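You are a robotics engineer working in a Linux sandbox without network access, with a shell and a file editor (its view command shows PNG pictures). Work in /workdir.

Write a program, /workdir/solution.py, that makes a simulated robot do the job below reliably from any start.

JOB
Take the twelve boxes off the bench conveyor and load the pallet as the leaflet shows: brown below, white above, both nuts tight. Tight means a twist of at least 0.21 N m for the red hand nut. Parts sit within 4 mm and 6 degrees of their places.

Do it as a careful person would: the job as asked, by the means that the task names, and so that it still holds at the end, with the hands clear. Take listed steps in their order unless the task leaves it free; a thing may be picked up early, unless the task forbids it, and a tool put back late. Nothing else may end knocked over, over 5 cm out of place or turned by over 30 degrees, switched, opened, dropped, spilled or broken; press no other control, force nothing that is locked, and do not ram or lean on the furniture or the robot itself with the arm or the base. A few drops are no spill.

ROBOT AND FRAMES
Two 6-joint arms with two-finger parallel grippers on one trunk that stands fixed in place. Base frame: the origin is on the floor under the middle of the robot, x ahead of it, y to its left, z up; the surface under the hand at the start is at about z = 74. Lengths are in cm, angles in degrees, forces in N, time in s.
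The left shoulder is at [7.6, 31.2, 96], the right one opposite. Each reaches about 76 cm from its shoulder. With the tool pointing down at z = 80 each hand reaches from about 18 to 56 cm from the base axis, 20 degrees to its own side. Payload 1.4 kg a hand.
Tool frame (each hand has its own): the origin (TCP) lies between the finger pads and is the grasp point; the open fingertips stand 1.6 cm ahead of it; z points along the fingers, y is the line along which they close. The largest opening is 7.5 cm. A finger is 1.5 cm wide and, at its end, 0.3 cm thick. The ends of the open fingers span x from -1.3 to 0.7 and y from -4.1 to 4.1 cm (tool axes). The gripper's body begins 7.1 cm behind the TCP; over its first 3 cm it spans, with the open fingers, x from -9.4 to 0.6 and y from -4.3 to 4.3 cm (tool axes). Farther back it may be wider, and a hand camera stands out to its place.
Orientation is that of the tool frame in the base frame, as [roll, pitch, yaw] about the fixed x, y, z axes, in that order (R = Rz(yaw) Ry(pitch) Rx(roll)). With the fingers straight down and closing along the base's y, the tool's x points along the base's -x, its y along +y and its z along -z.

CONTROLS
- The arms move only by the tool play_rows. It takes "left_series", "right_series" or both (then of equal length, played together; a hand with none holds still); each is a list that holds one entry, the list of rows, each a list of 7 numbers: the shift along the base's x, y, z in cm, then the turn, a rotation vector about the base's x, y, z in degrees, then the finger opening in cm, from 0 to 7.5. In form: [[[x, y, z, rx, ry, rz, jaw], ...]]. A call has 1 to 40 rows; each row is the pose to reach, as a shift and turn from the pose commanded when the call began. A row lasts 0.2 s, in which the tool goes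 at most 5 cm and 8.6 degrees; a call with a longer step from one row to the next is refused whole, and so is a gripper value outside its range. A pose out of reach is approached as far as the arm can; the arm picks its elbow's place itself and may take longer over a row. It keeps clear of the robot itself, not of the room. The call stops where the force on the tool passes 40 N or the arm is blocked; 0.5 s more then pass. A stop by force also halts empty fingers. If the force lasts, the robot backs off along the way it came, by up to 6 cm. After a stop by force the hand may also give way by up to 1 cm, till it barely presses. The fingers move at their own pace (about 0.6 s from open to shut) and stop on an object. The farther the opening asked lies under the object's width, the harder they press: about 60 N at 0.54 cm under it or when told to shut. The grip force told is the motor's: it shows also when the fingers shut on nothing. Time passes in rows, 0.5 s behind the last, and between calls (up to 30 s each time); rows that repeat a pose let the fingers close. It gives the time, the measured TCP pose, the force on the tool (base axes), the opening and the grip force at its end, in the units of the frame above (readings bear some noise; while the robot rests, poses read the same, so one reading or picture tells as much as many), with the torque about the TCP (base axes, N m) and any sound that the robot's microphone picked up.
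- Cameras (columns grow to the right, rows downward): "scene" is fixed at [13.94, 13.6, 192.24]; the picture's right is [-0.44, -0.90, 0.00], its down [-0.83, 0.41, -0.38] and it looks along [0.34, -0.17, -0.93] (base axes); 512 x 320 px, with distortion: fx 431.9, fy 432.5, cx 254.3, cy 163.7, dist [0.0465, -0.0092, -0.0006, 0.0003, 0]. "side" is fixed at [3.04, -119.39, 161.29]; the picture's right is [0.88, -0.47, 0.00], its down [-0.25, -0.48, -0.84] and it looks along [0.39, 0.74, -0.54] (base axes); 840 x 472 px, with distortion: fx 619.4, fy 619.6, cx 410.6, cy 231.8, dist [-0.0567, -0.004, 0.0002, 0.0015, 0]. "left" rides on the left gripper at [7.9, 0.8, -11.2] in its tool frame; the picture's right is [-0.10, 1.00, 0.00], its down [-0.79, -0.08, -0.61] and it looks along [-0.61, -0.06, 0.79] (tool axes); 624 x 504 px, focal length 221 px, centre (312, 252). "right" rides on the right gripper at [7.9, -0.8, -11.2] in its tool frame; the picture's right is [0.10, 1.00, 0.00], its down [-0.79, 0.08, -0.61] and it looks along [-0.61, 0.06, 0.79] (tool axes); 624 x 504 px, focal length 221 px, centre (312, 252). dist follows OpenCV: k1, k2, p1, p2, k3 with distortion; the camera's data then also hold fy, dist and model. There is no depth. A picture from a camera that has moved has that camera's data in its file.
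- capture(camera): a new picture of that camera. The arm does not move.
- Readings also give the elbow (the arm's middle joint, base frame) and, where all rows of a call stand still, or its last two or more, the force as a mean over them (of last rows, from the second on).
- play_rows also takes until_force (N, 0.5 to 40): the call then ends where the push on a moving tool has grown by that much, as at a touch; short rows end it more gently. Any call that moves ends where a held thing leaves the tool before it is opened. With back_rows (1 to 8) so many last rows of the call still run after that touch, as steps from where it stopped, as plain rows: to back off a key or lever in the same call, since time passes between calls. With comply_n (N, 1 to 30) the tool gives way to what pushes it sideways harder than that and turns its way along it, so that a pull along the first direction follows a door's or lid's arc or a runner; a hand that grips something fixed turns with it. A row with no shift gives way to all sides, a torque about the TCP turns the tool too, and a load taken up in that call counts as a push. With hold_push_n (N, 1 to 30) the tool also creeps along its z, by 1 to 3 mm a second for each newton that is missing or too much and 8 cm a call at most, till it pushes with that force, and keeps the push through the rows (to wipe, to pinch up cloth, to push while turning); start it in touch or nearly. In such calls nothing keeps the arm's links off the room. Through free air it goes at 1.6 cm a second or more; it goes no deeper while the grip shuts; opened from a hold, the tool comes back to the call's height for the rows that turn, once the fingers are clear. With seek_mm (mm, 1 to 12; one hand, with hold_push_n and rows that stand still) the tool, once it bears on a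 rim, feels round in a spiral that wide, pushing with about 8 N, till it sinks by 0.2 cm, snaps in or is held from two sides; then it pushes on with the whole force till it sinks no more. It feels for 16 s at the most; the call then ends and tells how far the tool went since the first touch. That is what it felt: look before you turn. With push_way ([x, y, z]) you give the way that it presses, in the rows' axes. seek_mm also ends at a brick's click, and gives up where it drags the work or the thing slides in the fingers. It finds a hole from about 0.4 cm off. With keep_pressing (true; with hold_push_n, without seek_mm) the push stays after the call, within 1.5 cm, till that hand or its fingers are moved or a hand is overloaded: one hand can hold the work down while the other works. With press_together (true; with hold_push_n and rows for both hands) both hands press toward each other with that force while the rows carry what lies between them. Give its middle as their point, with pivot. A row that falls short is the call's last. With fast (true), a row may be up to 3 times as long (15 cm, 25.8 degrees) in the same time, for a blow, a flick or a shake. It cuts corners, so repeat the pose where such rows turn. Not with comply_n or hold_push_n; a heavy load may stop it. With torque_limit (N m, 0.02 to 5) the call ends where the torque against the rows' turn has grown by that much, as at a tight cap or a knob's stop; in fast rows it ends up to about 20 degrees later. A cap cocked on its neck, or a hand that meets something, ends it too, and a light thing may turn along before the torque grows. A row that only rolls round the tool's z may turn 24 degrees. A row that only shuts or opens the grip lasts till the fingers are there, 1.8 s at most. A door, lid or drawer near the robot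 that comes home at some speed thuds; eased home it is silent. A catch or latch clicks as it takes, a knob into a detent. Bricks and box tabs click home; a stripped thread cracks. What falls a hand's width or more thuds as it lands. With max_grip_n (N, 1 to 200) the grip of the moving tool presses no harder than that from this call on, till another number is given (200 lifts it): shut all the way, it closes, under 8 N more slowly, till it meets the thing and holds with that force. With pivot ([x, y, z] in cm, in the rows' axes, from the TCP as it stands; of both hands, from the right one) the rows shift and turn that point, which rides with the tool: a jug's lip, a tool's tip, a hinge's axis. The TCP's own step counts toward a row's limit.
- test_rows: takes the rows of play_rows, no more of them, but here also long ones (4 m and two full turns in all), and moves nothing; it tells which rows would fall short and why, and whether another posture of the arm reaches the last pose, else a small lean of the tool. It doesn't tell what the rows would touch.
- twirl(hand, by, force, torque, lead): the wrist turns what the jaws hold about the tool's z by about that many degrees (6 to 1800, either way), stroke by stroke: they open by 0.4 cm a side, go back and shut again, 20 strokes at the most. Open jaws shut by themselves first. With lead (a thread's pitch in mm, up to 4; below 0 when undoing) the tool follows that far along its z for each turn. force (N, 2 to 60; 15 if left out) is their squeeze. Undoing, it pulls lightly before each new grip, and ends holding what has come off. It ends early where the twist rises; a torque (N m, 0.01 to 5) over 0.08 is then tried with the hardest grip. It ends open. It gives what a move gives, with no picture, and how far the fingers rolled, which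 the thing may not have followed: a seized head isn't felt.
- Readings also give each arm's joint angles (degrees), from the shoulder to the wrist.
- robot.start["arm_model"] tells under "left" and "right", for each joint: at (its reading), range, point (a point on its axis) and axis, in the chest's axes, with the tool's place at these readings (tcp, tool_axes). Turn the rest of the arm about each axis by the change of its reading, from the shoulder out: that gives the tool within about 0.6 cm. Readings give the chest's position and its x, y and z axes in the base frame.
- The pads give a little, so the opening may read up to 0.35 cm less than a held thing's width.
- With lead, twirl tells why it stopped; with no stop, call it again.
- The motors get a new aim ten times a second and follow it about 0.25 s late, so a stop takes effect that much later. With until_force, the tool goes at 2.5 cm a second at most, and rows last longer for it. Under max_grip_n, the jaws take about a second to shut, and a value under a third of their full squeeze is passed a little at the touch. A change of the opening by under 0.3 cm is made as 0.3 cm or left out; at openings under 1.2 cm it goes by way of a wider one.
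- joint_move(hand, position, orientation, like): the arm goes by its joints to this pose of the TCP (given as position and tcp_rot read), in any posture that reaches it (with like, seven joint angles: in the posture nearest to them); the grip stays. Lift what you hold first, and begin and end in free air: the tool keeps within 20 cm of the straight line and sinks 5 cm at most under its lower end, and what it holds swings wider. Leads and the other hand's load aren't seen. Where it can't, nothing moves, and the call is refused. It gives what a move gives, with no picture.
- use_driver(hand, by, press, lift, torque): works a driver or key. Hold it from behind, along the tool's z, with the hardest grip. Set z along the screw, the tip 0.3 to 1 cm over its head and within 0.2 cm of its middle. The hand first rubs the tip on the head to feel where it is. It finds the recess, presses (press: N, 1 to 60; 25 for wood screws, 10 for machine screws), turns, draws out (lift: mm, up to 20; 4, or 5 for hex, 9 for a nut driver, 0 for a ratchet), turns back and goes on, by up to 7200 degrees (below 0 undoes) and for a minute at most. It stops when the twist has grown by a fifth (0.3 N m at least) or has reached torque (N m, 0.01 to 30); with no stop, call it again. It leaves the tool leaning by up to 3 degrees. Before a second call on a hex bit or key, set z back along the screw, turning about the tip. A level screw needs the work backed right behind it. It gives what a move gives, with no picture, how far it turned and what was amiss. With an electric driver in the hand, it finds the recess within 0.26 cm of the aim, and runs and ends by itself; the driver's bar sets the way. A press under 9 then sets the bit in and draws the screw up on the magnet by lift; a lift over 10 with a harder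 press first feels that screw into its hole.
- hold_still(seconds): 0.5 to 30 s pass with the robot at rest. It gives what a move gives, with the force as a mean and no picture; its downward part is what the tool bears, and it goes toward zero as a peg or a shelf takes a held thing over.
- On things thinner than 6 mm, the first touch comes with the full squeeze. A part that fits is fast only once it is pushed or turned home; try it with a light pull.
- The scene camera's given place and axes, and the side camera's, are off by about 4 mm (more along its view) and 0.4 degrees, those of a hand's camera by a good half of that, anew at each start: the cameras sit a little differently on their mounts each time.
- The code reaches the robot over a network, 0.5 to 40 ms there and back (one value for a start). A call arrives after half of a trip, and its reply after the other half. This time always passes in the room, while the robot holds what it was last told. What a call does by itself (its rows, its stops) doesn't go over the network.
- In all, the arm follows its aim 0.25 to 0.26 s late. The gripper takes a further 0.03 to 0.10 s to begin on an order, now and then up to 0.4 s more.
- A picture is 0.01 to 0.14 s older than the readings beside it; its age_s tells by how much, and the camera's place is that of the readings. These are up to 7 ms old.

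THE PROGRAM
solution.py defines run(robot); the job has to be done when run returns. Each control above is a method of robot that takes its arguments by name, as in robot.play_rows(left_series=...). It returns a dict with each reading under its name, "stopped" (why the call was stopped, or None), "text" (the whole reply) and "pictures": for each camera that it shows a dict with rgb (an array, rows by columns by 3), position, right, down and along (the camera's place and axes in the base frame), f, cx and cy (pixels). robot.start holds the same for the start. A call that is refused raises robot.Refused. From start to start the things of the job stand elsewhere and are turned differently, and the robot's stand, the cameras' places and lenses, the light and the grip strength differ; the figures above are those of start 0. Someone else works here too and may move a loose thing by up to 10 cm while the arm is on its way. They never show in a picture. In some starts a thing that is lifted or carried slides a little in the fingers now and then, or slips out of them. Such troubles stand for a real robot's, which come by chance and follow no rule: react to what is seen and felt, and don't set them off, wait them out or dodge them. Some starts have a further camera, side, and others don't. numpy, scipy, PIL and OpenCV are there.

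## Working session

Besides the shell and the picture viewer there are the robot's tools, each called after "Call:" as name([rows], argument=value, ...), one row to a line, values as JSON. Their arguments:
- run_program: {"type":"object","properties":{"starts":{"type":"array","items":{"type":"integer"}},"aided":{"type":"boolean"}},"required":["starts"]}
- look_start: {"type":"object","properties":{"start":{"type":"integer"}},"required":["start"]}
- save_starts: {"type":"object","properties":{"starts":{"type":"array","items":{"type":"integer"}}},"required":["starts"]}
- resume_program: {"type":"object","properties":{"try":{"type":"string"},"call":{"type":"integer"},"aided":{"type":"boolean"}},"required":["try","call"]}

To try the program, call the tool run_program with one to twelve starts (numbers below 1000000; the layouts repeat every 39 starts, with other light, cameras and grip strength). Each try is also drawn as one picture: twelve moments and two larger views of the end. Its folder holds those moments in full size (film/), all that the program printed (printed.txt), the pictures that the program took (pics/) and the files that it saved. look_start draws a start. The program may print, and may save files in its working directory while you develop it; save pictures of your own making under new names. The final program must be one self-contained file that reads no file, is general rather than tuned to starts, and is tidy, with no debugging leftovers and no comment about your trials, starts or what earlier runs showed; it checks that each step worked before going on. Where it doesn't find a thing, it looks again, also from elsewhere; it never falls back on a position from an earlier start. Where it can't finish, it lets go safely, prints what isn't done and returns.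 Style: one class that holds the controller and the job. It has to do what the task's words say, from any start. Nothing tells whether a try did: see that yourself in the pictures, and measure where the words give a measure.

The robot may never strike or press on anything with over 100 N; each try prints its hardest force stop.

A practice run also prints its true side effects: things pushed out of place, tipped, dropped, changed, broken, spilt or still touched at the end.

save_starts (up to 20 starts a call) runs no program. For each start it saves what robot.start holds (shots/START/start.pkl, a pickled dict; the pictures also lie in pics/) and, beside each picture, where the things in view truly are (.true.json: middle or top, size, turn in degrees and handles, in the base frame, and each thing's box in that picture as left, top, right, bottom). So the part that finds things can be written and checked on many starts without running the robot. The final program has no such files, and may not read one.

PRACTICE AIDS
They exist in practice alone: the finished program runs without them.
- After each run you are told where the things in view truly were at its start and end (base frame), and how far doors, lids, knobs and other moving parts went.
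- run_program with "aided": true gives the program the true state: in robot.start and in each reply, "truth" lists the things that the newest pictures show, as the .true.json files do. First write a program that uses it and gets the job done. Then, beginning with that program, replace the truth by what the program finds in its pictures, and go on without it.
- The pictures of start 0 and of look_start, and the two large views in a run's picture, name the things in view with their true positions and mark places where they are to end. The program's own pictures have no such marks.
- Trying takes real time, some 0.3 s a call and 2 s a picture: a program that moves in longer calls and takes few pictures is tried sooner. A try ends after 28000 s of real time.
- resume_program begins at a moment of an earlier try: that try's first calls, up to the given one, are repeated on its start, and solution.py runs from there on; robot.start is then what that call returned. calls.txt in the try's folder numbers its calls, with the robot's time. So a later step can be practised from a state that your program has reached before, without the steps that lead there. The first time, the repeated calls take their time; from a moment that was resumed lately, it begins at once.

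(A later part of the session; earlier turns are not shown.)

```bash
cd /workdir && cat src/p3_vision.py src/p4_model.py
```

```text
# ----------------------------------------------------------------------------------------- vision

# Brightness and two colour differences: edges are compared in these.
OPPONENT = np.array([[0.58, 0.58, 0.58], [1.4, -1.4, 0], [0.8, 0.8, -1.6]], np.float32).T


def likeness(rgb, colour, glare=0):
    """From 0 to 1: how well pixels pass for a colour, lit or shaded, pale or strong."""
    rgb = rgb - (rgb.min(-1) - np.min(colour, -1)).clip(0, glare)[..., None]
    light, due = (np.sum(c, axis=-1, keepdims=True) + 60 for c in (rgb, colour))
    tint = (np.asarray(colour) + 20) / due - 1 / 3
    off, strength = (rgb + 20) / light - 1 / 3 - tint, norm(tint, axis=-1)
    along = (off * tint).sum(-1) / (strength + 1e-6)
    hue = ((off ** 2).sum(-1) - along ** 2) / (0.04 + 0.08 * strength) ** 2
    return np.exp(-hue - (along / (0.04 + 0.36 * strength)) ** 4 - (np.log(light / due)[..., 0] / 0.6) ** 4)


def balanced(rgb):
    """The picture with its greys made neutral and the bench brought to its usual brightness."""
    pixels, gain = rgb[::3, ::3].reshape(-1, 3).astype(float), np.ones(3)
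    for width in (0.3, 0.2, 0.12):
        grey = pixels[(np.ptp(pixels * gain, axis=1) < width * pixels.max(1)) & (np.abs(pixels.max(1) - 150) < 90)]
        if len(grey) > 200:
            gain = np.median(grey.mean(1, keepdims=True) / grey, axis=0)
    for _ in range(2):
        wood = pixels[likeness(pixels * gain, PAINTS["bench"]) > 0.6]
        if len(wood) > 200:
            gain *= sum(PAINTS["bench"]) / np.percentile(wood @ gain, 65)
    return (rgb * gain).astype(np.float32)


def project(view, points):
    seen = carry(inverse(view.eye), points)
    return seen[..., :2] / seen[..., 2:].clip(0.5) * view.focal + view.centre


def sample(image, pixels):
    return cv2.remap(image, pixels.astype(np.float32), None, cv2.INTER_LINEAR, borderMode=cv2.BORDER_REPLICATE)


def in_front(corners):
    """The part of a polygon that lies more than 1 cm ahead of the camera."""
    kept = []
    for a, b in zip(corners, np.roll(corners, -1, 0)):
        if a[2] >= 1:
            kept.append(a)
        if (a[2] >= 1) != (b[2] >= 1):
            kept.append(a + (b - a) * (1 - a[2]) / (b[2] - a[2]))
    return np.array(kept)


def render(view, items):
    """Draw (mesh, pose) items at twice the picture's resolution, as surface numbers and inverse depths."""
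    rows, columns = 2 * np.array(view.rgb.shape[:2])
    focal, centre = (2 * view.focal).astype(np.float32), (2 * view.centre + 0.5).astype(np.float32)
    ids, near = np.zeros((rows, columns), np.int16), np.zeros((rows, columns), np.float32)
    paints, owner, upward, edges = ["void"], [-1], [1.0], [np.zeros((0, 7))]
    for number, (shape, T) in enumerate(items):
        T_seen, base = inverse(view.eye) @ T, len(paints)
        points, normals = carry(T_seen, shape.points), shape.normals @ T_seen[:3, :3].T
        offsets = shape.offsets + normals @ T_seen[:3, 3]
        paints += shape.paints
        owner += [number] * len(shape.paints)
        upward += list(shape.facing @ T[2, :3])
        ahead = np.maximum.reduceat(points[:, 2], shape.first[:-1]) > 1
        for face in np.flatnonzero((offsets < -1e-3) & ahead):
            corners = points[shape.first[face]:shape.first[face + 1]]
            if corners[:, 2].min() < 1:
                corners = in_front(corners)
            uv = corners[:, :2] / corners[:, 2:] * focal + centre
            left, top = np.maximum(np.ceil(uv.min(0)), 0).astype(int)
            right, bottom = np.minimum(np.ceil(uv.max(0)), (columns, rows)).astype(int)
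            if left >= right or top >= bottom:
                continue
            following = np.arange(1, len(uv) + 1) % len(uv)
            run, drop = (uv[following] - uv).T
            x, y = np.arange(left, right, dtype=np.float32), np.arange(top, bottom, dtype=np.float32)[:, None]
            crossing = (uv[:, 0] + (y - uv[:, 1]) * run / np.where(drop == 0, 1, drop)).astype(np.float32)
            a, b, c = (normals[face] / offsets[face]).astype(np.float32)
            nearness = (x - centre[0]) * a / focal[0] + ((y - centre[1]) * b / focal[1] + c)
            window = np.s_[top:bottom, left:right]
            shown = (x >= crossing[:, drop > 0].max(1)[:, None]) & (x < crossing[:, drop < 0].min(1)[:, None])
            shown &= nearness > near[window]
            np.copyto(near[window], nearness, where=shown)
            ids[window][shown] = base + shape.surface[face]
            edges.append(np.column_stack([corners, corners[following], [base + shape.surface[face]] * len(uv)]))
    shaded = np.array([PAINTS[p] for p in paints]) * (SHADE + (1 - SHADE) * np.clip(upward, 0, 1))[:, None]
    return Record(ids=ids, near=near, colours=shaded, glare=[GLARE.get(p, 0) for p in paints],
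                  owner=np.array(owner), edges=np.vstack(edges))


def edge_points(view, drawing, spacing=4):
    """Points along the visible edges of a drawing: pixel, outward normal, place in space and owner."""
    def at(layer, pixels):
        index = np.rint(2 * pixels + 0.5).astype(int).clip(0, np.array(layer.shape[::-1]) - 1)
        return layer[index[:, 1], index[:, 0]]

    edges = drawing.edges
    start, end = (edges[:, k:k + 2] / edges[:, k + 2:k + 3] * view.focal + view.centre for k in (0, 3))
    length = norm(end - start, axis=1)
    count = np.where(length > 1, np.clip(length // spacing, 1, 600), 0).astype(int)
    i = np.repeat(np.arange(len(edges)), count)
    t = (np.arange(len(i)) - np.repeat(np.cumsum(count) - count, count) + 0.5) / count[i]
    uv = start[i] + (end - start)[i] * t[:, None]
    nearness = (1 - t) / edges[i, 2] + t / edges[i, 5]
    normal = (end - start)[i, ::-1] * (-1, 1) / length[i, None]
    inner, outer = edges[i, 6].astype(int), at(drawing.ids, uv + 0.5 * normal)
    k = np.flatnonzero((at(drawing.ids, uv - 0.5 * normal) == inner) & (outer != inner)
                       & (at(drawing.near, uv + 0.5 * normal) < 1.02 * nearness) & at(view.clear, uv / 2 - 0.25))
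    cells = np.c_[uv[k] // (0.75 * spacing), np.minimum(inner, outer)[k], np.maximum(inner, outer)[k]]
    k = k[np.unique(cells, axis=0, return_index=True)[1]]
    seen = np.c_[(uv[k] - view.centre) / view.focal, np.ones(len(k))] / nearness[k, None]
    # Pixels that each point moves along its normal, per unit of a motion about the origin.
    pull = normal[k] * view.focal / seen[:, 2:]
    pull = np.c_[pull, -(pull * seen[:, :2]).sum(1) / seen[:, 2]] @ view.eye[:3, :3].T
    slope = np.c_[pull, np.radians(np.cross(carry(view.eye, seen), pull))]
    return Record(uv=uv[k], normal=normal[k], span=np.minimum(length[i[k]], spacing), slope=slope,
                  owner=drawing.owner[inner[k]])


def paint(view, drawing):
    """The drawing as a picture. Each surface takes the colour seen there, if that is like its own."""
    kernel = np.ones((3, 3), np.uint8)
    pure = (cv2.erode(drawing.ids, kernel) == cv2.dilate(drawing.ids, kernel))[::2, ::2] & view.clear
    ids, pixels, count = drawing.ids[::2, ::2][pure], view.rgb[pure], len(drawing.colours)
    drawing.area = np.bincount(ids, minlength=count)
    total = np.stack([np.bincount(ids, channel, count) for channel in pixels.T], 1)
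    seen = (total + 4 * drawing.colours) / (drawing.area[:, None] + 4)
    drawing.likeness = likeness(seen, drawing.colours, drawing.glare)
    trust = np.where(drawing.owner < 0, 1, (2 * drawing.likeness).clip(0, 1))[:, None]
    colours = (trust * seen + (1 - trust) * drawing.colours).astype(np.float32)
    picture = cv2.resize(np.take(colours, drawing.ids, 0), None, fx=0.5, fy=0.5, interpolation=cv2.INTER_AREA)
    return cv2.GaussianBlur(picture, (0, 0), 0.6)


def match_edges(view, drawn, edges, reach):
    """For each edge point, the four best shifts along its normal to a like edge in the picture."""
    def steps(image, half):
        line = edges.uv[:, None] + np.arange(-half - 0.5, half + 1)[:, None] * edges.normal[:, None]
        along = (edges.normal[:, ::-1] * (1, -1) * edges.span[:, None] / 3)[:, None]
        return np.diff(sum(sample(image, line + k * along) for k in (-1, 0, 1)) / 3, axis=1) @ OPPONENT

    taper = np.array([0.35, 0.85, 1, 0.85, 0.35], np.float32)
    wanted = steps(drawn, 2)
    found = np.lib.stride_tricks.sliding_window_view(steps(view.rgb, reach + 3), 5, axis=1)
    contrast = np.sqrt(np.einsum("nkc,k->n", wanted ** 2, taper))[:, None] + 1e-3
    response = np.einsum("ndck,nkc->nd", found, wanted * taper[:, None]) / contrast
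    quality = response / np.sqrt(np.einsum("ndck,k->nd", found ** 2, taper) + 9 + (0.3 * contrast) ** 2)
    before, peak, after = response[:, :-2], response[:, 1:-1], response[:, 2:]
    quality = quality[:, 1:-1] * np.minimum(1, (3 * contrast + 5) / peak.clip(1)) ** 0.5
    quality *= (peak > before) & (peak >= after) & (contrast > 3)
    fraction = ((before - after) / (2 * np.minimum(before - 2 * peak + after, -1e-6))).clip(-0.5, 0.5)
    best = np.argsort(-quality, axis=1)[:, :4]
    edges.contrast = contrast[:, 0]
    edges.shifts = np.take_along_axis(np.arange(-reach, reach + 1) + fraction, best, 1)
    edges.merit = ((np.take_along_axis(quality, best, 1) - 0.45) / 0.45).clip(0, 1) ** 2


def fit_motion(slope, shifts, merit, mean, covariance, reach, random):
    """The motion of one part that best explains its edge matches, given a prior.

    Returns the evidence as an information matrix and vector, and how well each edge point agrees.
    """
    def votes(motions, blur):
        return merit * np.exp(-0.5 * ((shifts - (motions @ slope.T)[..., None]) / blur).astype(np.float32) ** 2)

    root, motion = np.linalg.cholesky(covariance), mean
    if norm(slope @ root) > 0.8 * len(slope) ** 0.5 and reach > 3:
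        # Random search, in steps that move the edges by a few pixels at most.
        _, gain, axes = np.linalg.svd(slope @ root / len(slope) ** 0.5, full_matrices=False)
        trials = np.array([np.zeros(6), -solve(root, mean)])
        for stride, blur in ((reach / 2.5, 2), (reach / 6, 1.4), (reach / 12, 1)):
            strides = random.normal(size=(160, 6)) * np.minimum(stride / reach * 3, stride / (gain + 1e-9))
            trials = np.vstack([trials, trials[np.arange(160) % len(trials)] + strides @ axes])
            support = votes(mean + trials @ root.T, blur).max(2).sum(1)
            trials = trials[np.argsort((trials ** 2).sum(1) / 2 - support)[:8]]
        motion = mean + root @ trials[0]
    for blur in (1.5, 1.5, 1, 1, 0.7, 0.7):
        vote = votes(motion, blur)
        agreement = vote.sum(1) / (vote.sum(1) + 0.25)
        weighted = slope.T * agreement / 0.8 ** 2
        matrix, evidence = weighted @ slope, weighted @ ((vote * shifts).sum(1) / (vote.sum(1) + 1e-9))
        motion = mean + covariance @ solve(np.eye(6) + matrix @ covariance, evidence - matrix @ mean)
    return matrix, evidence, agreement


def gradients(image, blur=1.0):
    """Colour gradients along x and y, scaled so that all clear edges count alike."""
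    smooth = cv2.GaussianBlur(image, (0, 0), blur) @ OPPONENT
    slopes = np.dstack([cv2.Sobel(smooth, -1, 1, 0, scale=1 / 8), cv2.Sobel(smooth, -1, 0, 1, scale=1 / 8)])
    return slopes / np.sqrt((slopes ** 2).sum(2, keepdims=True) + 36)


def align_pictures(view, drawn, edges, reach):
    """Shift of each edge point under the roll and shift that best lay the drawing over the picture."""
    def halved(image):
        return cv2.resize(image.astype(np.float32), None, fx=0.5, fy=0.5, interpolation=cv2.INTER_AREA)

    mask = np.zeros(view.clear.shape, np.uint8)
    mask[tuple(np.rint(edges.uv).astype(int).T[::-1])] = 1
    layers = np.dstack([halved(drawn), halved(cv2.dilate(mask, np.ones((9, 9))))])
    pad = reach // 2
    seen = np.pad(gradients(halved(view.rgb)) * halved(view.clear)[..., None], ((pad, pad), (pad, pad), (0, 0)))
    results = []
    for roll in range(-8, 9, 2):
        turned = cv2.warpAffine(layers, cv2.getRotationMatrix2D(tuple(view.centre / 2), roll, 1),
                                layers.shape[1::-1], borderMode=cv2.BORDER_REPLICATE)
        wanted = gradients(turned[..., :3]) * turned[..., 3:]
        score = sum(cv2.matchTemplate(seen[..., k:k + 3].copy(), wanted[..., k:k + 3].copy(), cv2.TM_CCORR)
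                    for k in (0, 3))
        _, best, _, place = cv2.minMaxLoc(score)
        results.append((best, roll, place))
    _, roll, place = max(results)
    warp = cv2.getRotationMatrix2D(tuple(view.centre), roll, 1)
    target = edges.uv @ warp[:, :2].T + warp[:, 2] + 2 * (np.array(place) - pad)
    return ((target - edges.uv) * edges.normal).sum(1)


def resemblance(view, faces, poses, colour_maps):
    """From 0 to 1 for each pose: how well a solid there fits the picture, by colour and by edges.

    colour_maps tells how like the solid each pixel is, in light and in shade.
    """
    shape, eye = mesh(faces), carry(inverse(poses), view.eye[None, :3, 3])[:, 0]
    colour = area = edge = outline = 1e-6
    for (corners, _), normal, offset in zip(faces, shape.normals, shape.offsets):
        pixels, facing = project(view, carry(poses, corners)).astype(np.float32), eye @ normal > offset
        middle, run = pixels.mean(1, keepdims=True), np.roll(pixels, -1, 1) - pixels
        size = facing * np.abs((pixels[..., 0] * run[..., 1] - pixels[..., 1] * run[..., 0]).sum(1))
        lit, shaded = sum(sample(colour_maps, middle + k * (pixels - middle)).mean(1) for k in (0.55, 0.8)).T / 2
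        colour = colour + size * np.where(poses[:, 2, :3] @ normal > 0.5, lit, shaded)
        for t in (0.15, 0.5, 0.85):
            across = (sample(view.slopes[0], pixels + t * run) * run[..., 1:]
                      - sample(view.slopes[1], pixels + t * run) * run[..., :1])
            edge = edge + facing * norm(across, axis=2).sum(1) / 3
        area, outline = area + size, outline + facing * norm(run, axis=2).sum(1)
    return colour / (area + 1) * edge / (outline + 1)


# ------------------------------------------------------------------------------------- controller

BOXES = [f"{colour} box {k}" for colour in ("brown", "white") for k in range(1, 7)]
POSTS, NUTS = [f"post {k}" for k in range(1, 5)], ["nut 1", "nut 2"]
# Standard deviations of a pose: shift along, and turn about, the axes of what it rests on.
FOUND = (0.6, 0.6, 0.03, 0.15, 0.15, 4)
SET_DOWN = (0.3, 0.3, 0.1, 1.5, 1.5, 3)
JOSTLED = (0.1, 0.1, 0, 0, 0, 0.4)
IN_GRIP = (0.25, 0.06, 0.25, 0.6, 2.5, 0.6)
SLID = (0.4, 0.02, 0.4, 0.3, 5, 0.5)
STRAYED = (0.8, 0.8, 0.3, 4, 4, 7)

HOVER = 3.6    # how far above a grip the hand stops to look
DETOUR = 12    # the cost of an extra move, in the units of strain
PINCH = 0.8    # the fingers' ends hold a part about this far ahead of the TCP
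TILTS = np.arange(-56, 33, 8)    # of the tool about its closing line; below 0 the camera is underneath
GRIP_FORCE = {"brown": 30, "white": 30, "post": 40, "nut": 40, "plate": 200, "lid": 200, "pallet": 200}
CUBE_TURNS = pose(Rotation.create_group("O").as_matrix().round())


def kind_of(name):
< truncated lines 261-298 >
            self.parent[hand] = hand + " base"
            for source, spread in (("offset", (0.5, 0.7, 0.7, 3, 3, 3)), ("sag", (0, 0.5, 0.7, 2, 1, 0)), ("play", 0)):
                self.error[hand, source] = np.zeros(6)
                self.doubt((hand, source), spread)
        self.take_reply(robot.start, SIDE)
        self.command, self.jaw = dict(self.reading), dict.fromkeys(SIDE, FULL_OPENING)
        self.trim = {hand: np.zeros(6) for hand in SIDE}

    # ---- the model: frames with uncertain poses

    def world(self, name):
        return np.eye(4) if name is None else self.world(self.parent[name]) @ self.local[name]

    def put(self, name, T, spread, parent=None):
        """Take a frame to be at T from now on, fixed to its parent."""
        self.parent[name], self.local[name] = parent, inverse(self.world(parent)) @ T
        self.doubt(name, spread, afresh=True)
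        if kind_of(name) in MESHES and name not in self.parts:
            self.parts.append(name)

    def doubt(self, name, spread, afresh=False):
        """Add to the uncertainty of a frame or of a set of joint errors."""
        if name not in self.slot:
            self.slot[name] = slice(len(self.covariance), len(self.covariance) + 6)
            self.covariance = np.pad(self.covariance, (0, 6))
        slot = self.slot[name]
        if afresh:
            self.covariance[slot] = self.covariance[:, slot] = 0
        axes = np.kron(np.eye(2), self.local.get(name, np.eye(4))[:3, :3])
        self.covariance[slot, slot] += axes.T * np.square(spread) @ axes

    def leverage(self, name):
        """Motion of a frame about the origin per unit of each of the filter's unknowns."""
        if name is None:
            return np.zeros((6, len(self.covariance)))
        result, T = self.leverage(self.parent[name]), self.world(name)
        if name in SIDE:
            by_joint = twist_basis(pose(p=T[:3, 3])) @ jacobian(name, self.joints[name])
            result[:, self.slot[name, "offset"]] = result[:, self.slot[name, "play"]] = by_joint
            result[:, self.slot[name, "sag"]] = by_joint * gravity_load(name, self.joints[name])
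        else:
            result[:, self.slot[name]] = twist_basis(T)
        return result

    def correct(self, change):
        for name, slot in self.slot.items():
            if name in self.error:
                self.error[name] = self.error[name] + change[slot]
            else:
                self.local[name] = self.local[name] @ moved(np.eye(4), change[slot])
        for hand in SIDE:
            self.local[hand] = forward(hand, self.posture(hand))

    def joint_error(self, hand, joints):
        sag = self.error[hand, "sag"] * gravity_load(hand, joints)
        return self.error[hand, "offset"] + self.error[hand, "play"] + sag

    def posture(self, hand):
        """The true joint angles."""
        return self.joints[hand] + self.joint_error(hand, self.joints[hand])

    def take_reply(self, reply, hands_moved):
        for hand, side in SIDE.items():
            turn = Rotation.from_euler("xyz", reply[hand + "_tcp_rot"], degrees=True)
            self.reading[hand] = pose(turn.as_matrix(), reply[hand + "_position"])
            self.joints[hand] = backward(hand, self.reading[hand])
            if np.isnan(self.joints[hand]).any():
                a = reply[hand + "_joint angles"]
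                self.joints[hand] = np.array([-side * a[0], a[1], a[3], a[4], side * (a[5] - 90), -side * a[6]])
            self.opening[hand] = reply[hand + "_opening"]
            if hand in hands_moved:
                slot = self.slot[hand, "play"]
                self.error[hand, "play"] = 0.8 * self.error[hand, "play"]
                self.covariance[slot] *= 0.8
                self.covariance[:, slot] *= 0.8
                self.doubt((hand, "play"), (0.09, 0.05, 0.05, 0.15, 0.15, 0.15))
            self.local[hand] = forward(hand, self.posture(hand))

    def rides_on(self, name, frame):
        return name is not None and (name == frame or self.rides_on(self.parent[name], frame))

    def load(self, hand):
        """What the hand holds, or None."""
        return next((name for name in self.parts if self.parent[name] == hand), None)

    def solids(self, without=(), extra=()):
        """Blocks to keep clear of, as clearance takes them; extra is a list of (kind, pose)."""
        things = [(kind_of(name), self.world(name)) for name in self.parts
                  if not any(self.rides_on(name, other) for other in without)]
        blocks = []
        for kind, T in things + [("trunk", np.eye(4))] + list(extra):
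            into = inverse(T).astype(np.float32)
            for x, y, a, b, low, high in SOLIDS[kind]:
                middle, size = np.float32([[x, y, (low + high) / 2], [a, b, high - low]])[..., None]
                blocks.append((into[:3, :3], into[:3, 3:] - middle, size / 2))
        return blocks

    def ground(self, places, without=()):
        """Height of the uppermost broad surface at each place (x, y)."""
        height = np.full(len(places), BENCH_TOP)
        for name in self.parts:
            T = self.world(name)
            if kind_of(name) not in ("leaflet", "nut", "post") and T[2, 2] > 0.98 and not any(self.rides_on(name, n) for n in (*without, *SIDE)):
                _, _, a, b, _, top = SOLIDS[kind_of(name)][0]
                over = (np.abs((places - T[:2, 3]) @ T[:2, :2]) < (a / 2, b / 2)).all(1)
                height[over] = np.maximum(height[over], T[2, 3] + top)
        return height

    # ---- seeing

    def snap(self, camera):
        """A new picture, undistorted, with a mask of where the robot is not in the way."""
        picture = self.robot.capture(camera=camera)["pictures"][camera]
        focal = np.array([picture["f"], picture.get("fy", picture["f"])])
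        centre = np.array([picture["cx"], picture["cy"]]) - 0.5
        rgb = np.asarray(picture["rgb"], np.uint8)
        if np.any(picture.get("dist", 0)):
            matrix = np.vstack([np.c_[np.diag(focal), centre], (0, 0, 1)])
            rgb = cv2.undistort(rgb, matrix, np.array(picture["dist"], float))
        frame = camera + " camera"
        if frame not in self.local:
            u, _, v = np.linalg.svd(np.c_[picture["right"], picture["down"], picture["along"]])
            spread, parent = ((0.2, 0.3), camera) if camera in SIDE else ((0.6, 0.4), None)
            self.put(frame, pose(u @ v, picture["position"]), np.repeat(spread, 3), parent)
        if camera in SIDE:
            rgb = rgb[:int(centre[1] + 0.36 * focal[1]) // 2 * 2]    # below this is the gripper's body
        view = Record(frame=frame, eye=self.world(frame), rgb=balanced(rgb), focal=focal, centre=centre)
        view.clear = self.robot_mask(view) == 0
        return view

    def robot_mask(self, view):
        mask = np.zeros(view.rgb.shape[:2], np.uint8)
        for hand in SIDE:
            T, half = self.world(hand), self.opening[hand] / 2
            if self.parent[view.frame] == hand:
                hulls = [[(x, side * y, z) for z, back, t in FINGER for x in (back, 0.78) for y in (half, half + t)]
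                         for side in (-1, 1)]
                hulls = [hull[k:k + 8] for hull in hulls for k in range(0, len(hull) - 4, 4)]
                for hull in hulls + [rectangle(-4.3, 0, 10.2, 2 * half + 4.8, -5.9)]:
                    pixels = project(view, carry(T, np.array(hull))).astype(np.int32)
                    cv2.fillConvexPoly(mask, cv2.convexHull(pixels), 1)
            else:
                middles, radii = self.arm_spheres(hand, self.posture(hand), self.opening[hand])
                depths = carry(inverse(view.eye), middles)[:, 2]
                for pixel, radius, depth in zip(project(view, middles).astype(int).tolist(), radii, depths):
                    if depth > 5:
                        cv2.circle(mask, pixel, int((radius + 0.7) / depth * view.focal[0]), 1, -1)
        return cv2.dilate(mask, np.ones((11, 11)), borderValue=1)

    def draw(self, view):
        view.eye = self.world(view.frame)
        return render(view, [(MESHES[kind_of(name)], self.world(name)) for name in self.parts])

    def track(self, view):
        """Correct the model by a picture. Tells, for each part in view, whether it is where it should be."""
        prior, change, eye = self.covariance, np.zeros(len(self.covariance)), self.leverage(view.frame)
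        unsure = np.trace((eye @ prior @ eye.T)[3:, 3:]) > 2.5 ** 2
        for reach in (40, 14, 12, 5, 3) if unsure else (12, 5, 3):
            drawing = self.draw(view)
            edges, drawn = edge_points(view, drawing), paint(view, drawing)
            count = np.bincount(edges.owner, minlength=len(self.parts))
            step, covariance, verdicts = -change, prior, {}
            if count.sum() == 0:
                break
            if reach > 12:
                slope = -edges.slope @ eye
                matrix, evidence = slope.T @ slope, slope.T @ align_pictures(view, drawn, edges, reach)
                step += prior @ solve(len(slope) * np.eye(len(prior)) + matrix @ prior, evidence - matrix @ step)
                count[:] = 0
            else:
                match_edges(view, drawn, edges, reach)
            for number in np.argsort(-count)[:np.count_nonzero(count >= 6)]:
                name, own, surfaces = self.parts[number], edges.owner == number, drawing.owner == number
                if name in ("bench", "leaflet"):
                    continue
                basis = twist_basis(self.world(name))
                rows = solve(basis, self.leverage(name) - self.leverage(view.frame))
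                looseness = np.repeat((0.15, 0.4) if name == "conveyor" else (0.025, 0.12), 3)
                expected, spread = rows @ step, rows @ covariance @ rows.T + np.diag(looseness ** 2)
                matrix, evidence, agreement = fit_motion(edges.slope[own] @ basis, edges.shifts[own],
                                                         edges.merit[own], expected, spread, reach, self.random)
                outline = np.average(agreement, weights=edges.contrast[own].clip(3, 20))
                colour = np.average(drawing.likeness[surfaces], weights=drawing.area[surfaces] + 1e-3)
                view.fit = getattr(view, "fit", {}) | {name: (count[number], outline, colour, edges.uv[own], agreement)}  # DEV
                fits = outline > (0.4 if reach == 3 and name != "conveyor" else 0.22) and colour > 0.35
                if fits or count[number] >= 25 or colour <= 0.35:
                    verdicts[name] = bool(fits)
                if fits:
                    gain = covariance @ rows.T @ np.linalg.inv(np.eye(6) + matrix @ spread)
                    step = step + gain @ (evidence - matrix @ expected)
                    covariance = covariance - gain @ matrix @ rows @ covariance
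            self.correct(step)
            change += step
        self.covariance = (covariance + covariance.T) / 2
        return verdicts

    def candidates(self, view, name, region, attitudes):
        """The likeliest resting poses of a part in a picture; region is (pose, length, width)."""
        faces = body(kind_of(name))
        corners, colour = np.vstack([c for c, _ in faces]), np.array(PAINTS[faces[0][1]])
        middle = np.vstack([faces[0][0], faces[1][0]]).mean(0)
        attitudes = attitudes @ pose(p=-middle)
        rise = -carry(attitudes, corners)[..., 2].min(1) + corners[:, 2].min()
        drawing = self.draw(view)
        twins = [number for number, other in enumerate(self.parts) if kind_of(other) == kind_of(name)]
        fresh = view.clear & ~np.isin(drawing.owner, twins)[drawing.ids[::2, ::2]]
        colour_maps = np.dstack([likeness(view.rgb, k * colour, GLARE.get(faces[0][1], 0)) for k in (1, SHADE)])
        colour_maps = np.where(fresh[..., None], colour_maps, 0.25).astype(np.float32)
        view.slopes = [np.ascontiguousarray(half) for half in np.dsplit(gradients(view.rgb, 0.8), 2)]
        solids, (frame, length, width) = self.solids(without=["bench"]), region

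        def resting(trials):
            k = trials[:, 3].astype(int)
            height = self.ground(trials[:, :2]) + rise[k]
            return shift(trials[:, 0], trials[:, 1], height) @ spin(z=trials[:, 2]) @ attitudes[k]

        trials = self.random.uniform((-length / 2, -width / 2, -90, 0), (length / 2, width / 2, 90, len(attitudes)),
                                     (30000, 4))
        trials[:, :2] = trials[:, :2] @ frame[:2, :2].T + frame[:2, 3]
        middles = carry(resting(trials), middle[None])
        lively = cv2.GaussianBlur(norm(np.dstack(view.slopes), axis=2), (0, 0), 6) ** 0.3
        promise = sample(np.pad((colour_maps.max(2) * lively)[1:-1, 1:-1], 1), project(view, middles))[:, 0]
        promise *= self.random.uniform(0.7, 1, len(trials)) * (clearance(middles, 0, solids) > 0.5 * rise.min())
        trials = trials[np.argsort(-promise)[:3000]]
        for stride in (1, 0.5, 0.25, 0.12, 0):
            poses = resting(trials)
            within = (np.abs((trials[:, :2] - frame[:2, 3]) @ frame[:2, :2]) < (length / 2, width / 2)).all(1)
            scores = resemblance(view, faces[:2] if name in NUTS else faces, poses, colour_maps) * within
            order = np.argsort(-scores)
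            # Keep the best of each neighbourhood, so that one spot does not crowd out the others.
            best = order[np.sort(np.unique(trials[order] // (2, 2, 20, 1), axis=0, return_index=True)[1])[:20]]
            strides = stride * self.random.normal(size=(40, len(best), 4)) * (1, 1, 10, 0)
            trials = np.vstack([trials[best], *(trials[best] + strides)])
        view.scores = scores[best[:3]]  # DEV
        apart = norm((trials[:len(best), None] - trials[:len(best)]) * (1, 1, 0, 3), axis=2) > 2
        return [poses[k] for n, k in enumerate(best) if scores[k] > 0.33 and apart[n, :n].all()][:3]

    def spot(self, view, name, region, attitudes=np.eye(4)[None]):
        """Search a picture for a part that is not in the model, and enter it if it is there."""
        for T in self.candidates(view, name, region, attitudes):
            before = (list(self.parts), dict(self.local), dict(self.error), dict(self.slot), self.covariance.copy())
            self.put(name, T, FOUND)
            if name in BOXES:
                self.doubt(name, (0, 0, 0.08, 1, 1, 0))    # it may sit on a rail
            if name == "rack":
                for fixture, place in FURNITURE.items():
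                    self.put(fixture, T @ shift(*place), (0.2, 0.2, 0.02, 0.05, 0.05, 0.2), name)
                for post, slot in zip(POSTS, RACK_SLOTS):
                    self.put(post, T @ shift(*slot, 0.45), (0.04, 0.04, 0.04, 0.5, 0.5, 2), name)
            if self.track(view).get(name, name in NUTS):    # from afar a nut shows too few edges to judge by
                return True
            self.parts, self.local, self.error, self.slot, self.covariance = before
        return False
```

```bash
cd /workdir && cat src/build.sh; cat src/p1_geometry.py src/p2_parts.py
```

```text
#!/bin/sh
# build.sh [experiment.py]: dev build; build.sh final: clean build
cd /workdir/src
if [ "$1" = final ]; then cat p[0-9]*.py | grep -v '# DEV$' > ../solution.py; else cat p[0-9]*.py devtail.py ${1:-x_all.py} > ../solution.py; fi
python -c "import ast;ast.parse(open('/workdir/solution.py').read())" && wc -l ../solution.py
"""Load the coupon pallet: brown boxes, layer plate, white boxes, corner posts, lid and hand nuts.

The program keeps a 3-D model of the bench. Every picture is compared with a drawing of that model,
and a Kalman filter corrects the poses of the parts together with the errors of arms and cameras.
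Grips and paths are planned in the model; each step is checked by sight and by where the hand rests.

Lengths are in cm, angles in degrees. A pose is a 4 x 4 matrix; most helpers take stacks of them.
"""
from itertools import product
from types import SimpleNamespace as Record

import cv2
import numpy as np
from numpy.linalg import norm, solve
from scipy.sparse.csgraph import dijkstra
from scipy.spatial.transform import Rotation

# ------------------------------------------------------------------------------------------ poses


def vector(x, y, z):
    return np.stack(np.broadcast_arrays(x, y, z), -1).astype(float)


def pose(R=np.eye(3), p=(0, 0, 0)):
    T = np.zeros(np.broadcast_shapes(np.shape(R)[:-2], np.shape(p)[:-1]) + (4, 4))
    T[..., :3, :3], T[..., :3, 3], T[..., 3, 3] = R, p, 1
    return T


def shift(x=0, y=0, z=0):
    return pose(p=vector(x, y, z))


def spin(x=0, y=0, z=0):
    v = vector(x, y, z)
    return pose(Rotation.from_rotvec(v.reshape(-1, 3), degrees=True).as_matrix().reshape(*v.shape, 3))


def inverse(T):
    R = np.swapaxes(T[..., :3, :3], -1, -2)
    return pose(R, -(R @ T[..., :3, 3:])[..., 0])


def carry(T, points):
    """Points given in the frame T, in the frame that T is given in."""
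    return points @ np.swapaxes(T[..., :3, :3], -1, -2) + T[..., None, :3, 3]


def difference(A, B):
    """Shift and rotation vector that lead from pose A to pose B, in the outer axes."""
    R = B[..., :3, :3] @ np.swapaxes(A[..., :3, :3], -1, -2)
    turn = Rotation.from_matrix(R.reshape(-1, 3, 3)).as_rotvec(degrees=True).reshape(R.shape[:-1])
    return np.concatenate([B[..., :3, 3] - A[..., :3, 3], turn], -1)


def moved(T, step):
    """The pose T after a shift and turn such as difference gives."""
    turn = spin(step[..., 3], step[..., 4], step[..., 5])
    return pose((turn @ T)[..., :3, :3], T[..., :3, 3] + step[..., :3])


def twist_basis(T):
    """Matrix from a small motion of the frame T, in its own axes, to that motion about the origin."""
    R = T[:3, :3]
    return np.block([[R, np.radians(np.cross(T[:3, 3], R.T).T)], [0 * R, R]])


def heading(v):
    return np.degrees(np.arctan2(v[..., 1], v[..., 0]))


def levelled(T):
    """The pose T, turned so that its most upright axis is plumb."""
    k = np.abs(T[2, :3]).argmax()
    axis = np.cross(T[:3, k] * np.sign(T[2, k]), (0, 0, 1))
    return moved(T, np.r_[0, 0, 0, np.degrees(axis) / np.sinc(np.arcsin(norm(axis)) / np.pi)])


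# ------------------------------------------------------------------------------------------- arms

SIDE = {"left": 1, "right": -1}
OTHER = {"left": "right", "right": "left"}
SHOULDER = {hand: np.array([6, 30 * side, 96.0]) for hand, side in SIDE.items()}
SHOULDER_OUT, UPPER_ARM, FOREARM, WRIST_LINK, FOREARM_BEND = 2.0, 26.4, 25.224, 7.4, np.radians(13.761)
WRIST_TO_TCP = np.array([4.4, 0, 16.63])
# Joints: swing, shoulder, elbow, wrist pitch, wrist yaw, roll.
JOINT_MIN = np.array([-120, -60, 26, -86, -84, -115.0])
JOINT_MAX = np.array([120, 115, 165, 86, 84, 115.0])
FRICTION_LAG = np.array([0.18, 0.38, 0.08, 0.22, 0.2, 0.23])
FULL_OPENING = 7.5
CAMERA_PLACE, CAMERA_SLANT = np.array([7.9, 0, -11.2]), 17    # slant: from the fingers to mid-picture
DOWN = pose(np.diag([-1.0, 1, -1]))


def arm_links(hand, joints):
    """The tool's pose, and the middles of the wrist motors and of stretches of the two long links."""
    swing, shoulder, elbow, pitch, yaw, roll = np.moveaxis(np.radians(joints), -1, 0)[..., None]
    out = np.concatenate([np.cos(swing), np.sin(swing), 0 * swing], -1)
    across = np.cross((0, 0, 1), out)
    upper, fore, link = (np.sin(a) * out + np.cos(a) * (0, 0, 1) for a in
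                         (shoulder, shoulder + elbow - FOREARM_BEND, shoulder + elbow + pitch))
    at_elbow = SHOULDER[hand] + SHOULDER_OUT * out + UPPER_ARM * upper
    at_wrist = at_elbow + FOREARM * fore + WRIST_LINK * link
    z, top = np.cos(yaw) * link + np.sin(yaw) * across, np.cross(link, across)
    x = np.sin(roll) * np.cross(top, z) - np.cos(roll) * top
    R = np.stack([x, np.cross(z, x), z], -1)
    middles = [at_wrist + 5.4 * top] + [at_elbow + k * FOREARM * fore for k in (1, 0.8, 0.6, 0.4, 0.2)]
    middles += [at_elbow - k * UPPER_ARM * upper for k in (0, 0.25, 0.5)]
    return pose(R, at_wrist + R @ WRIST_TO_TCP), np.stack(middles, -2)


def forward(hand, joints):
    return arm_links(hand, joints)[0]


def backward(hand, T):
    """Joint angles for the tool pose T; NaN where it is out of reach."""
    wrist = T[..., :3, 3] - T[..., :3, :3] @ WRIST_TO_TCP - SHOULDER[hand]
    swing = np.arctan2(wrist[..., 1], wrist[..., 0])
    cos, sin = np.cos(swing)[..., None], np.sin(swing)[..., None]
    out, up = cos * T[..., 0, :3] + sin * T[..., 1, :3], T[..., 2, :3]
    across = cos * T[..., 1, :3] - sin * T[..., 0, :3]
    rise = np.arctan2(up[..., 2], out[..., 2])
    top = np.cos(rise)[..., None] * up - np.sin(rise)[..., None] * out
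    reach = norm(wrist[..., :2], axis=-1) - SHOULDER_OUT - WRIST_LINK * np.cos(rise)
    height = wrist[..., 2] - WRIST_LINK * np.sin(rise)
    straight = (reach ** 2 + height ** 2 - UPPER_ARM ** 2 - FOREARM ** 2) / (2 * UPPER_ARM * FOREARM)
    bend = np.arccos(np.where(np.abs(straight) < 1, straight, np.nan))
    shoulder = np.arctan2(reach, height) - np.arctan2(FOREARM * np.sin(bend), UPPER_ARM + FOREARM * straight)
    elbow = bend + FOREARM_BEND
    yaw, roll = np.arcsin(across[..., 2].clip(-1, 1)), np.arctan2(top[..., 1], -top[..., 0])
    return np.degrees(np.stack([swing, shoulder, elbow, np.pi / 2 - shoulder - elbow - rise, yaw, roll], -1))


def jacobian(hand, joints):
    """Shift and turn of the tool, in base axes, per degree of each joint."""
    return difference(forward(hand, joints), forward(hand, joints + 0.01 * np.eye(6))).T / 0.01


def gravity_load(hand, joints):
    """How hard the gripper's weight bears on each joint, as a lever in units of 30 cm."""
    nudged = np.asarray(joints)[..., None, :] + np.vstack([np.zeros(6), np.eye(6)])
    height = forward(hand, nudged)[..., 2, :] @ (-4.4, 0, -13, 1)
    return np.degrees(height[..., 1:] - height[..., :1]) / 30


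def strain(joints):
    """Cost of a posture: it grows toward the ends of the joints' ranges and is infinite beyond."""
    room = np.minimum(joints - JOINT_MIN, JOINT_MAX - joints)
    return np.where(room > 0, 4 / (1 + room.clip(0) / 5) ** 2, np.inf).sum(-1)


# Sections of a finger in the tool frame: z, back edge x, thickness. Its front edge is at x = 0.78.
FINGER = ((1.62, -0.5, 0.26), (0.8, -1.1, 0.4), (0, -1.7, 0.5), (-1, -2.7, 0.62), (-2, -3.7, 0.85),
          (-3, -4.9, 1.15), (-4.2, -7, 1.7), (-5.7, -9.4, 2.3))
# Spheres (x, y, z, radius) that fill the gripper's body, its motor, and the camera on its stick.
GRIPPER_BODY = np.array(
    [(x, y, -7.4, 1.3) for x in np.linspace(-8, -0.6, 5) for y in (-3.1, -1, 1, 3.1)]
    + [(-4.4, 0, z, 3) for z in (-10, -12.5, -15, -17.3)] + [(-8.2, 0, -9.5, 1.7), (8.5, 0, -12, 1.5)]
    + [(x, 0, -12, 0.45) for x in range(-1, 7)])


def gripper_spheres(hand, opening):
    """Spheres in the tool frame that fill the gripper; those far from the tips get a safety margin."""
    fingers = [(x, side * (opening + t) / 2, min(z, 1.5), t / 2) for z, back, t in FINGER for side in (-1, 1)
               for x in np.linspace(back + t / 2, 0.78 - t / 2, int(1.9 + (0.78 - back - t) / max(t, 0.8)))]
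    spheres = np.vstack([fingers, GRIPPER_BODY])
    spheres[:, 1] += 0.1 * SIDE[hand] * spheres[:, 0] * (spheres[:, 2] == -12)
    spheres[:, 3] += (-0.05 * spheres[:, 2]).clip(0, 0.4)
    return spheres


# ------------------------------------------------------------------------------------------ parts
# A part's frame lies in the middle of its foot, with x along its length and z up.

BENCH_TOP = 74.0
BOX, POST, NUT = (10, 3.6, 5.4), (1.6, 1.6, 11.3), (3.12, 3.12, 1.6)
SIZE = {"brown": BOX, "white": BOX, "post": POST, "nut": NUT,
        "pallet": (28.4, 16.4, 2.05), "plate": (23.5, 16.05, 0.32), "lid": (28.45, 16.45, 0.33)}
HANDLE = {"plate": (1.1, 5.5, 3.4), "lid": (7.05, 1.2, 2.6)}
DECK, POCKET_DEPTH, SOCKET_DEPTH, ROD_TOP, BELT = 2.05, 0.57, 1.6, 15.55, 5.0
PLATE_LEVEL, LID_LEVEL = DECK + BOX[2], DECK + POST[2]
POCKETS = [(u, v) for v in (5.61, 0, -5.61) for u in (-6.17, 6.17)]
SOCKETS = [(u, v) for v in (6.61, -6.61) for u in (-12.94, 12.94)]
RODS = [(0, 5.61), (0, -5.61)]
RACK_SLOTS = [(0, v) for v in (7.8, 2.6, -2.6, -7.8)]
# What belongs to the bench, as seen from the post rack that is bolted to it.
FURNITURE = {"bench": (23.6, -6), "conveyor": (14.6, 27.55), "leaflet": (34.6, -16.1)}
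BENCH_SIZE, BELT_SIZE = (63, 115), (40, 24.3)

PAINTS = {
    "void": (105, 105, 102), "bench": (148, 119, 88), "pallet": (58, 58, 59), "plate": (78, 148, 105),
    "lid": (71, 107, 175), "post": (235, 195, 55), "nut": (205, 62, 66), "brass": (190, 150, 80),
    "bore": (38, 26, 8), "brown": (164, 133, 99), "brown tape": (140, 98, 56), "white": (202, 200, 200),
    "white tape": (180, 183, 190), "steel": (110, 97, 92), "thread": (290, 285, 280), "belt": (112, 110, 112),
    "alloy": (135, 133, 135), "motor": (55, 58, 80), "card": (170, 168, 160), "hole": (100, 82, 70)}
SHADE = 0.5    # brightness of an upright face, as against a level one
GLARE = {"nut": 100, "brass": 100}    # how much white a highlight may add to a glossy paint


def rectangle(x, y, a, b, z):
    return vector(x + a / 2 * np.array([-1, 1, 1, -1]), y + b / 2 * np.array([-1, -1, 1, 1]), z)


def circle(x, y, radius, z, corners=12):
    angles = np.arange(corners) * 2 * np.pi / corners
    radius *= 2 / (1 + np.cos(np.pi / corners))
    return vector(x + radius * np.cos(angles), y + radius * np.sin(angles), z)


def loft(lower, upper, paint):
    """Faces (corners, paint) of the solid between two outlines: top, bottom, then the sides."""
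    sides = [np.array([lower[i - 1], lower[i], upper[i], upper[i - 1]]) for i in range(len(lower))]
    return [(corners, paint) for corners in [upper, lower[::-1]] + sides]


def block(x, y, a, b, low, high, paint):
    return loft(rectangle(x, y, a, b, low), rectangle(x, y, a, b, high), paint)


def cylinder(x, y, radius, low, high, paint, corners=8):
    return loft(circle(x, y, radius, low, corners), circle(x, y, radius, high, corners), paint)


def fence(x, y, a, b, low, high, wall, chamfer, paint):
    """Faces of a wall round an a x b opening, chamfered on the inside."""
    outlines = [rectangle(x, y, a + 2 * out, b + 2 * out, z) for out, z in
                ((wall, low), (wall, high), (chamfer, high), (0, high - chamfer), (0, low))]
    return [face for lower, upper in zip(outlines, outlines[1:]) for face in loft(lower, upper, paint)[2:]]


def mesh(faces):
    """Faces packed for drawing. Those of one paint in one plane form a surface."""
    normals = np.array([np.cross(corners, np.roll(corners, -1, 0)).sum(0) for corners, _ in faces])
    normals /= norm(normals, axis=1, keepdims=True)
    offsets = np.array([corners[0] @ n for (corners, _), n in zip(faces, normals)])
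    surfaces = {}
    surface = [surfaces.setdefault((paint, *n.round(2), d.round(2)), len(surfaces))
               for (_, paint), n, d in zip(faces, normals, offsets)]
    return Record(points=np.vstack([corners for corners, _ in faces]), normals=normals, offsets=offsets,
                  first=np.cumsum([0] + [len(corners) for corners, _ in faces]), surface=surface,
                  paints=[s[0] for s in surfaces], facing=np.array([s[1:4] for s in surfaces]))


def body(kind):
    """The main solid of a part, by which it is searched for."""
    if kind == "rack":
        return [face for slot in RACK_SLOTS for face in block(*slot, *POST[:2], 0.5, 0.5 + POST[2], "post")]
    if kind == "nut":
        return cylinder(0, 0, NUT[0] / 2, 0, NUT[2], kind, 16)
    return block(0, 0, *SIZE[kind][:2], 1.5 if kind == "pallet" else 0, SIZE[kind][2], kind)


def build_meshes():
    faces = {kind: body(kind) for kind in SIZE}
    for kind in ("brown", "white"):
        tape = block(0, 0, BOX[0] + 0.02, 1.4, BOX[2] - 2.05, BOX[2] + 0.01, kind + " tape")
        faces[kind] += [tape[0], tape[2], tape[4]]
    for kind in ("pallet", "plate"):
        for pocket in POCKETS:
            faces[kind] += fence(*pocket, 10.33, 3.92, SIZE[kind][2], SIZE[kind][2] + POCKET_DEPTH, 0.38, 0.21, kind)
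    for kind, (a, b, top) in HANDLE.items():
        faces[kind] += block(0, 0, a, b, SIZE[kind][2], top, kind)
        faces[kind] += [(circle(*rod, 0.55, SIZE[kind][2] + 0.01), "hole") for rod in RODS]
    for u in (-12.8, 0, 12.8):
        faces["pallet"] += block(u, 0, 2.8, 16.3, 0, 1.5, "pallet")
    for socket in SOCKETS:
        faces["pallet"] += fence(*socket, 1.72, 1.72, DECK, DECK + SOCKET_DEPTH, 0.28, 0.11, "pallet")
    for rod in RODS:
        faces["pallet"] += cylinder(*rod, 0.38, DECK, ROD_TOP - 2.05, "steel")
        faces["pallet"] += cylinder(*rod, 0.38, ROD_TOP - 2.05, ROD_TOP, "thread")
    faces["nut"] += [(circle(0, 0, 0.6, NUT[2] + 0.01), "brass"), (circle(0, 0, 0.46, NUT[2] + 0.02), "bore")]
    faces["rack"] = block(0, 0, 3.2, 21.6, 0, 0.4, "pallet")
    for slot in RACK_SLOTS:
        faces["rack"] += fence(*slot, 1.7, 1.7, 0.4, 2.12, 0.45, 0.11, "pallet")
    faces["conveyor"] = block(0, 0, 42.4, BELT_SIZE[1], 1, BELT, "belt")
    for solid, paint in zip(SOLIDS["conveyor"][1:], ("alloy", "alloy", "alloy", "steel", "alloy", "motor")):
        faces["conveyor"] += block(*solid, paint)
    faces["bench"] = [(rectangle(0, 0, *BENCH_SIZE, 0), "bench")]
    faces["leaflet"] = [(np.array([(0, 21, 0), (0, -21, 0), (14.8, -21, 26.3), (14.8, 21, 26.3)]), "card")]
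    return {kind: mesh(kind_faces) for kind, kind_faces in faces.items()}


# Blocks (x, y, length, width, bottom, top) that the arms keep clear of.
SOLIDS = {kind: [(0, 0, a, b, 0, c)] for kind, (a, b, c) in SIZE.items()}
SOLIDS["pallet"] += [(0, 0, 23.4, 15.9, 0, DECK + POCKET_DEPTH)] + [(*rod, 0.7, 0.7, 0, ROD_TOP) for rod in RODS]
SOLIDS["pallet"] += [(*socket, 2.28, 2.28, 0, DECK + SOCKET_DEPTH) for socket in SOCKETS]
SOLIDS["plate"] = [(0, 0, *SIZE["plate"][:2], 0, 0.9), (0, 0, *HANDLE["plate"][:2], 0, HANDLE["plate"][2])]
SOLIDS["lid"] += [(0, 0, *HANDLE["lid"][:2], 0, HANDLE["lid"][2])]
SOLIDS["rack"] = [(0, 0, 3.2, 21.6, 0, 0.4), (0, 0, 2.6, 18.2, 0, 2.12)]
SOLIDS["conveyor"] = [(0, 0, 43.4, 27.2, 0, BELT), (0, 12.88, 43.4, 1.44, 0.5, 5.2), (0, -12.88, 43.4, 1.44, 0.5, 5.2),
                      (-20, 0, 0.3, 27.2, BELT, 7.4), (0, 0, 40, 0.3, BELT, 6.44),
                      (25.2, 10.6, 6.6, 6.4, 0, 7), (25, 0, 5, 15, 1, 6)]
SOLIDS["bench"] = [(0, 0, BENCH_SIZE[0], 3 * BENCH_SIZE[1], -20, 0)]
SOLIDS["leaflet"] = [(10 + 1.12 * k, 0, 20, 42, 0, 2 * k + 2) for k in range(13)]
SOLIDS["trunk"] = [(0, 0, 27, 82, 75, 89.5), (0, 0, 24, 24, 0, 170)]
MESHES = build_meshes()


def clearance(points, radii, solids):
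    """Smallest gap between spheres (along the last axis but one) and blocks; at most about 6 cm."""
    flat = np.ascontiguousarray(points.reshape(-1, 3).T, np.float32)
    middle, extent = (flat.max(1) + flat.min(1)) / 2, np.ptp(flat, axis=1) / 2
    gap = np.full(flat.shape[1], 10, np.float32)
    for R, p, half in solids:
        if (np.abs(R @ middle + p[:, 0]) - np.abs(R) @ extent - half[:, 0]).max() < 6:
            out = np.abs(R @ flat + p) - half
            gap = np.minimum(gap, np.sqrt((out.clip(0) ** 2).sum(0)) + np.minimum(out.max(0), 0))
    return (gap.reshape(points.shape[:-1]) - radii).min(-1)


def hull_points(kind, spacing=1.3):
    """A grid of points on the outside of a part's main block."""
    a, b, c = SIZE[kind]
    axes = [np.linspace(-0.5, 0.5, int(length / spacing + 1.7)) for length in (a, b, c)]
    grid = vector(*np.meshgrid(*axes)).reshape(-1, 3)
    return (grid[np.abs(grid).max(1) == 0.5] + (0, 0, 0.5)) * (a, b, c)
```

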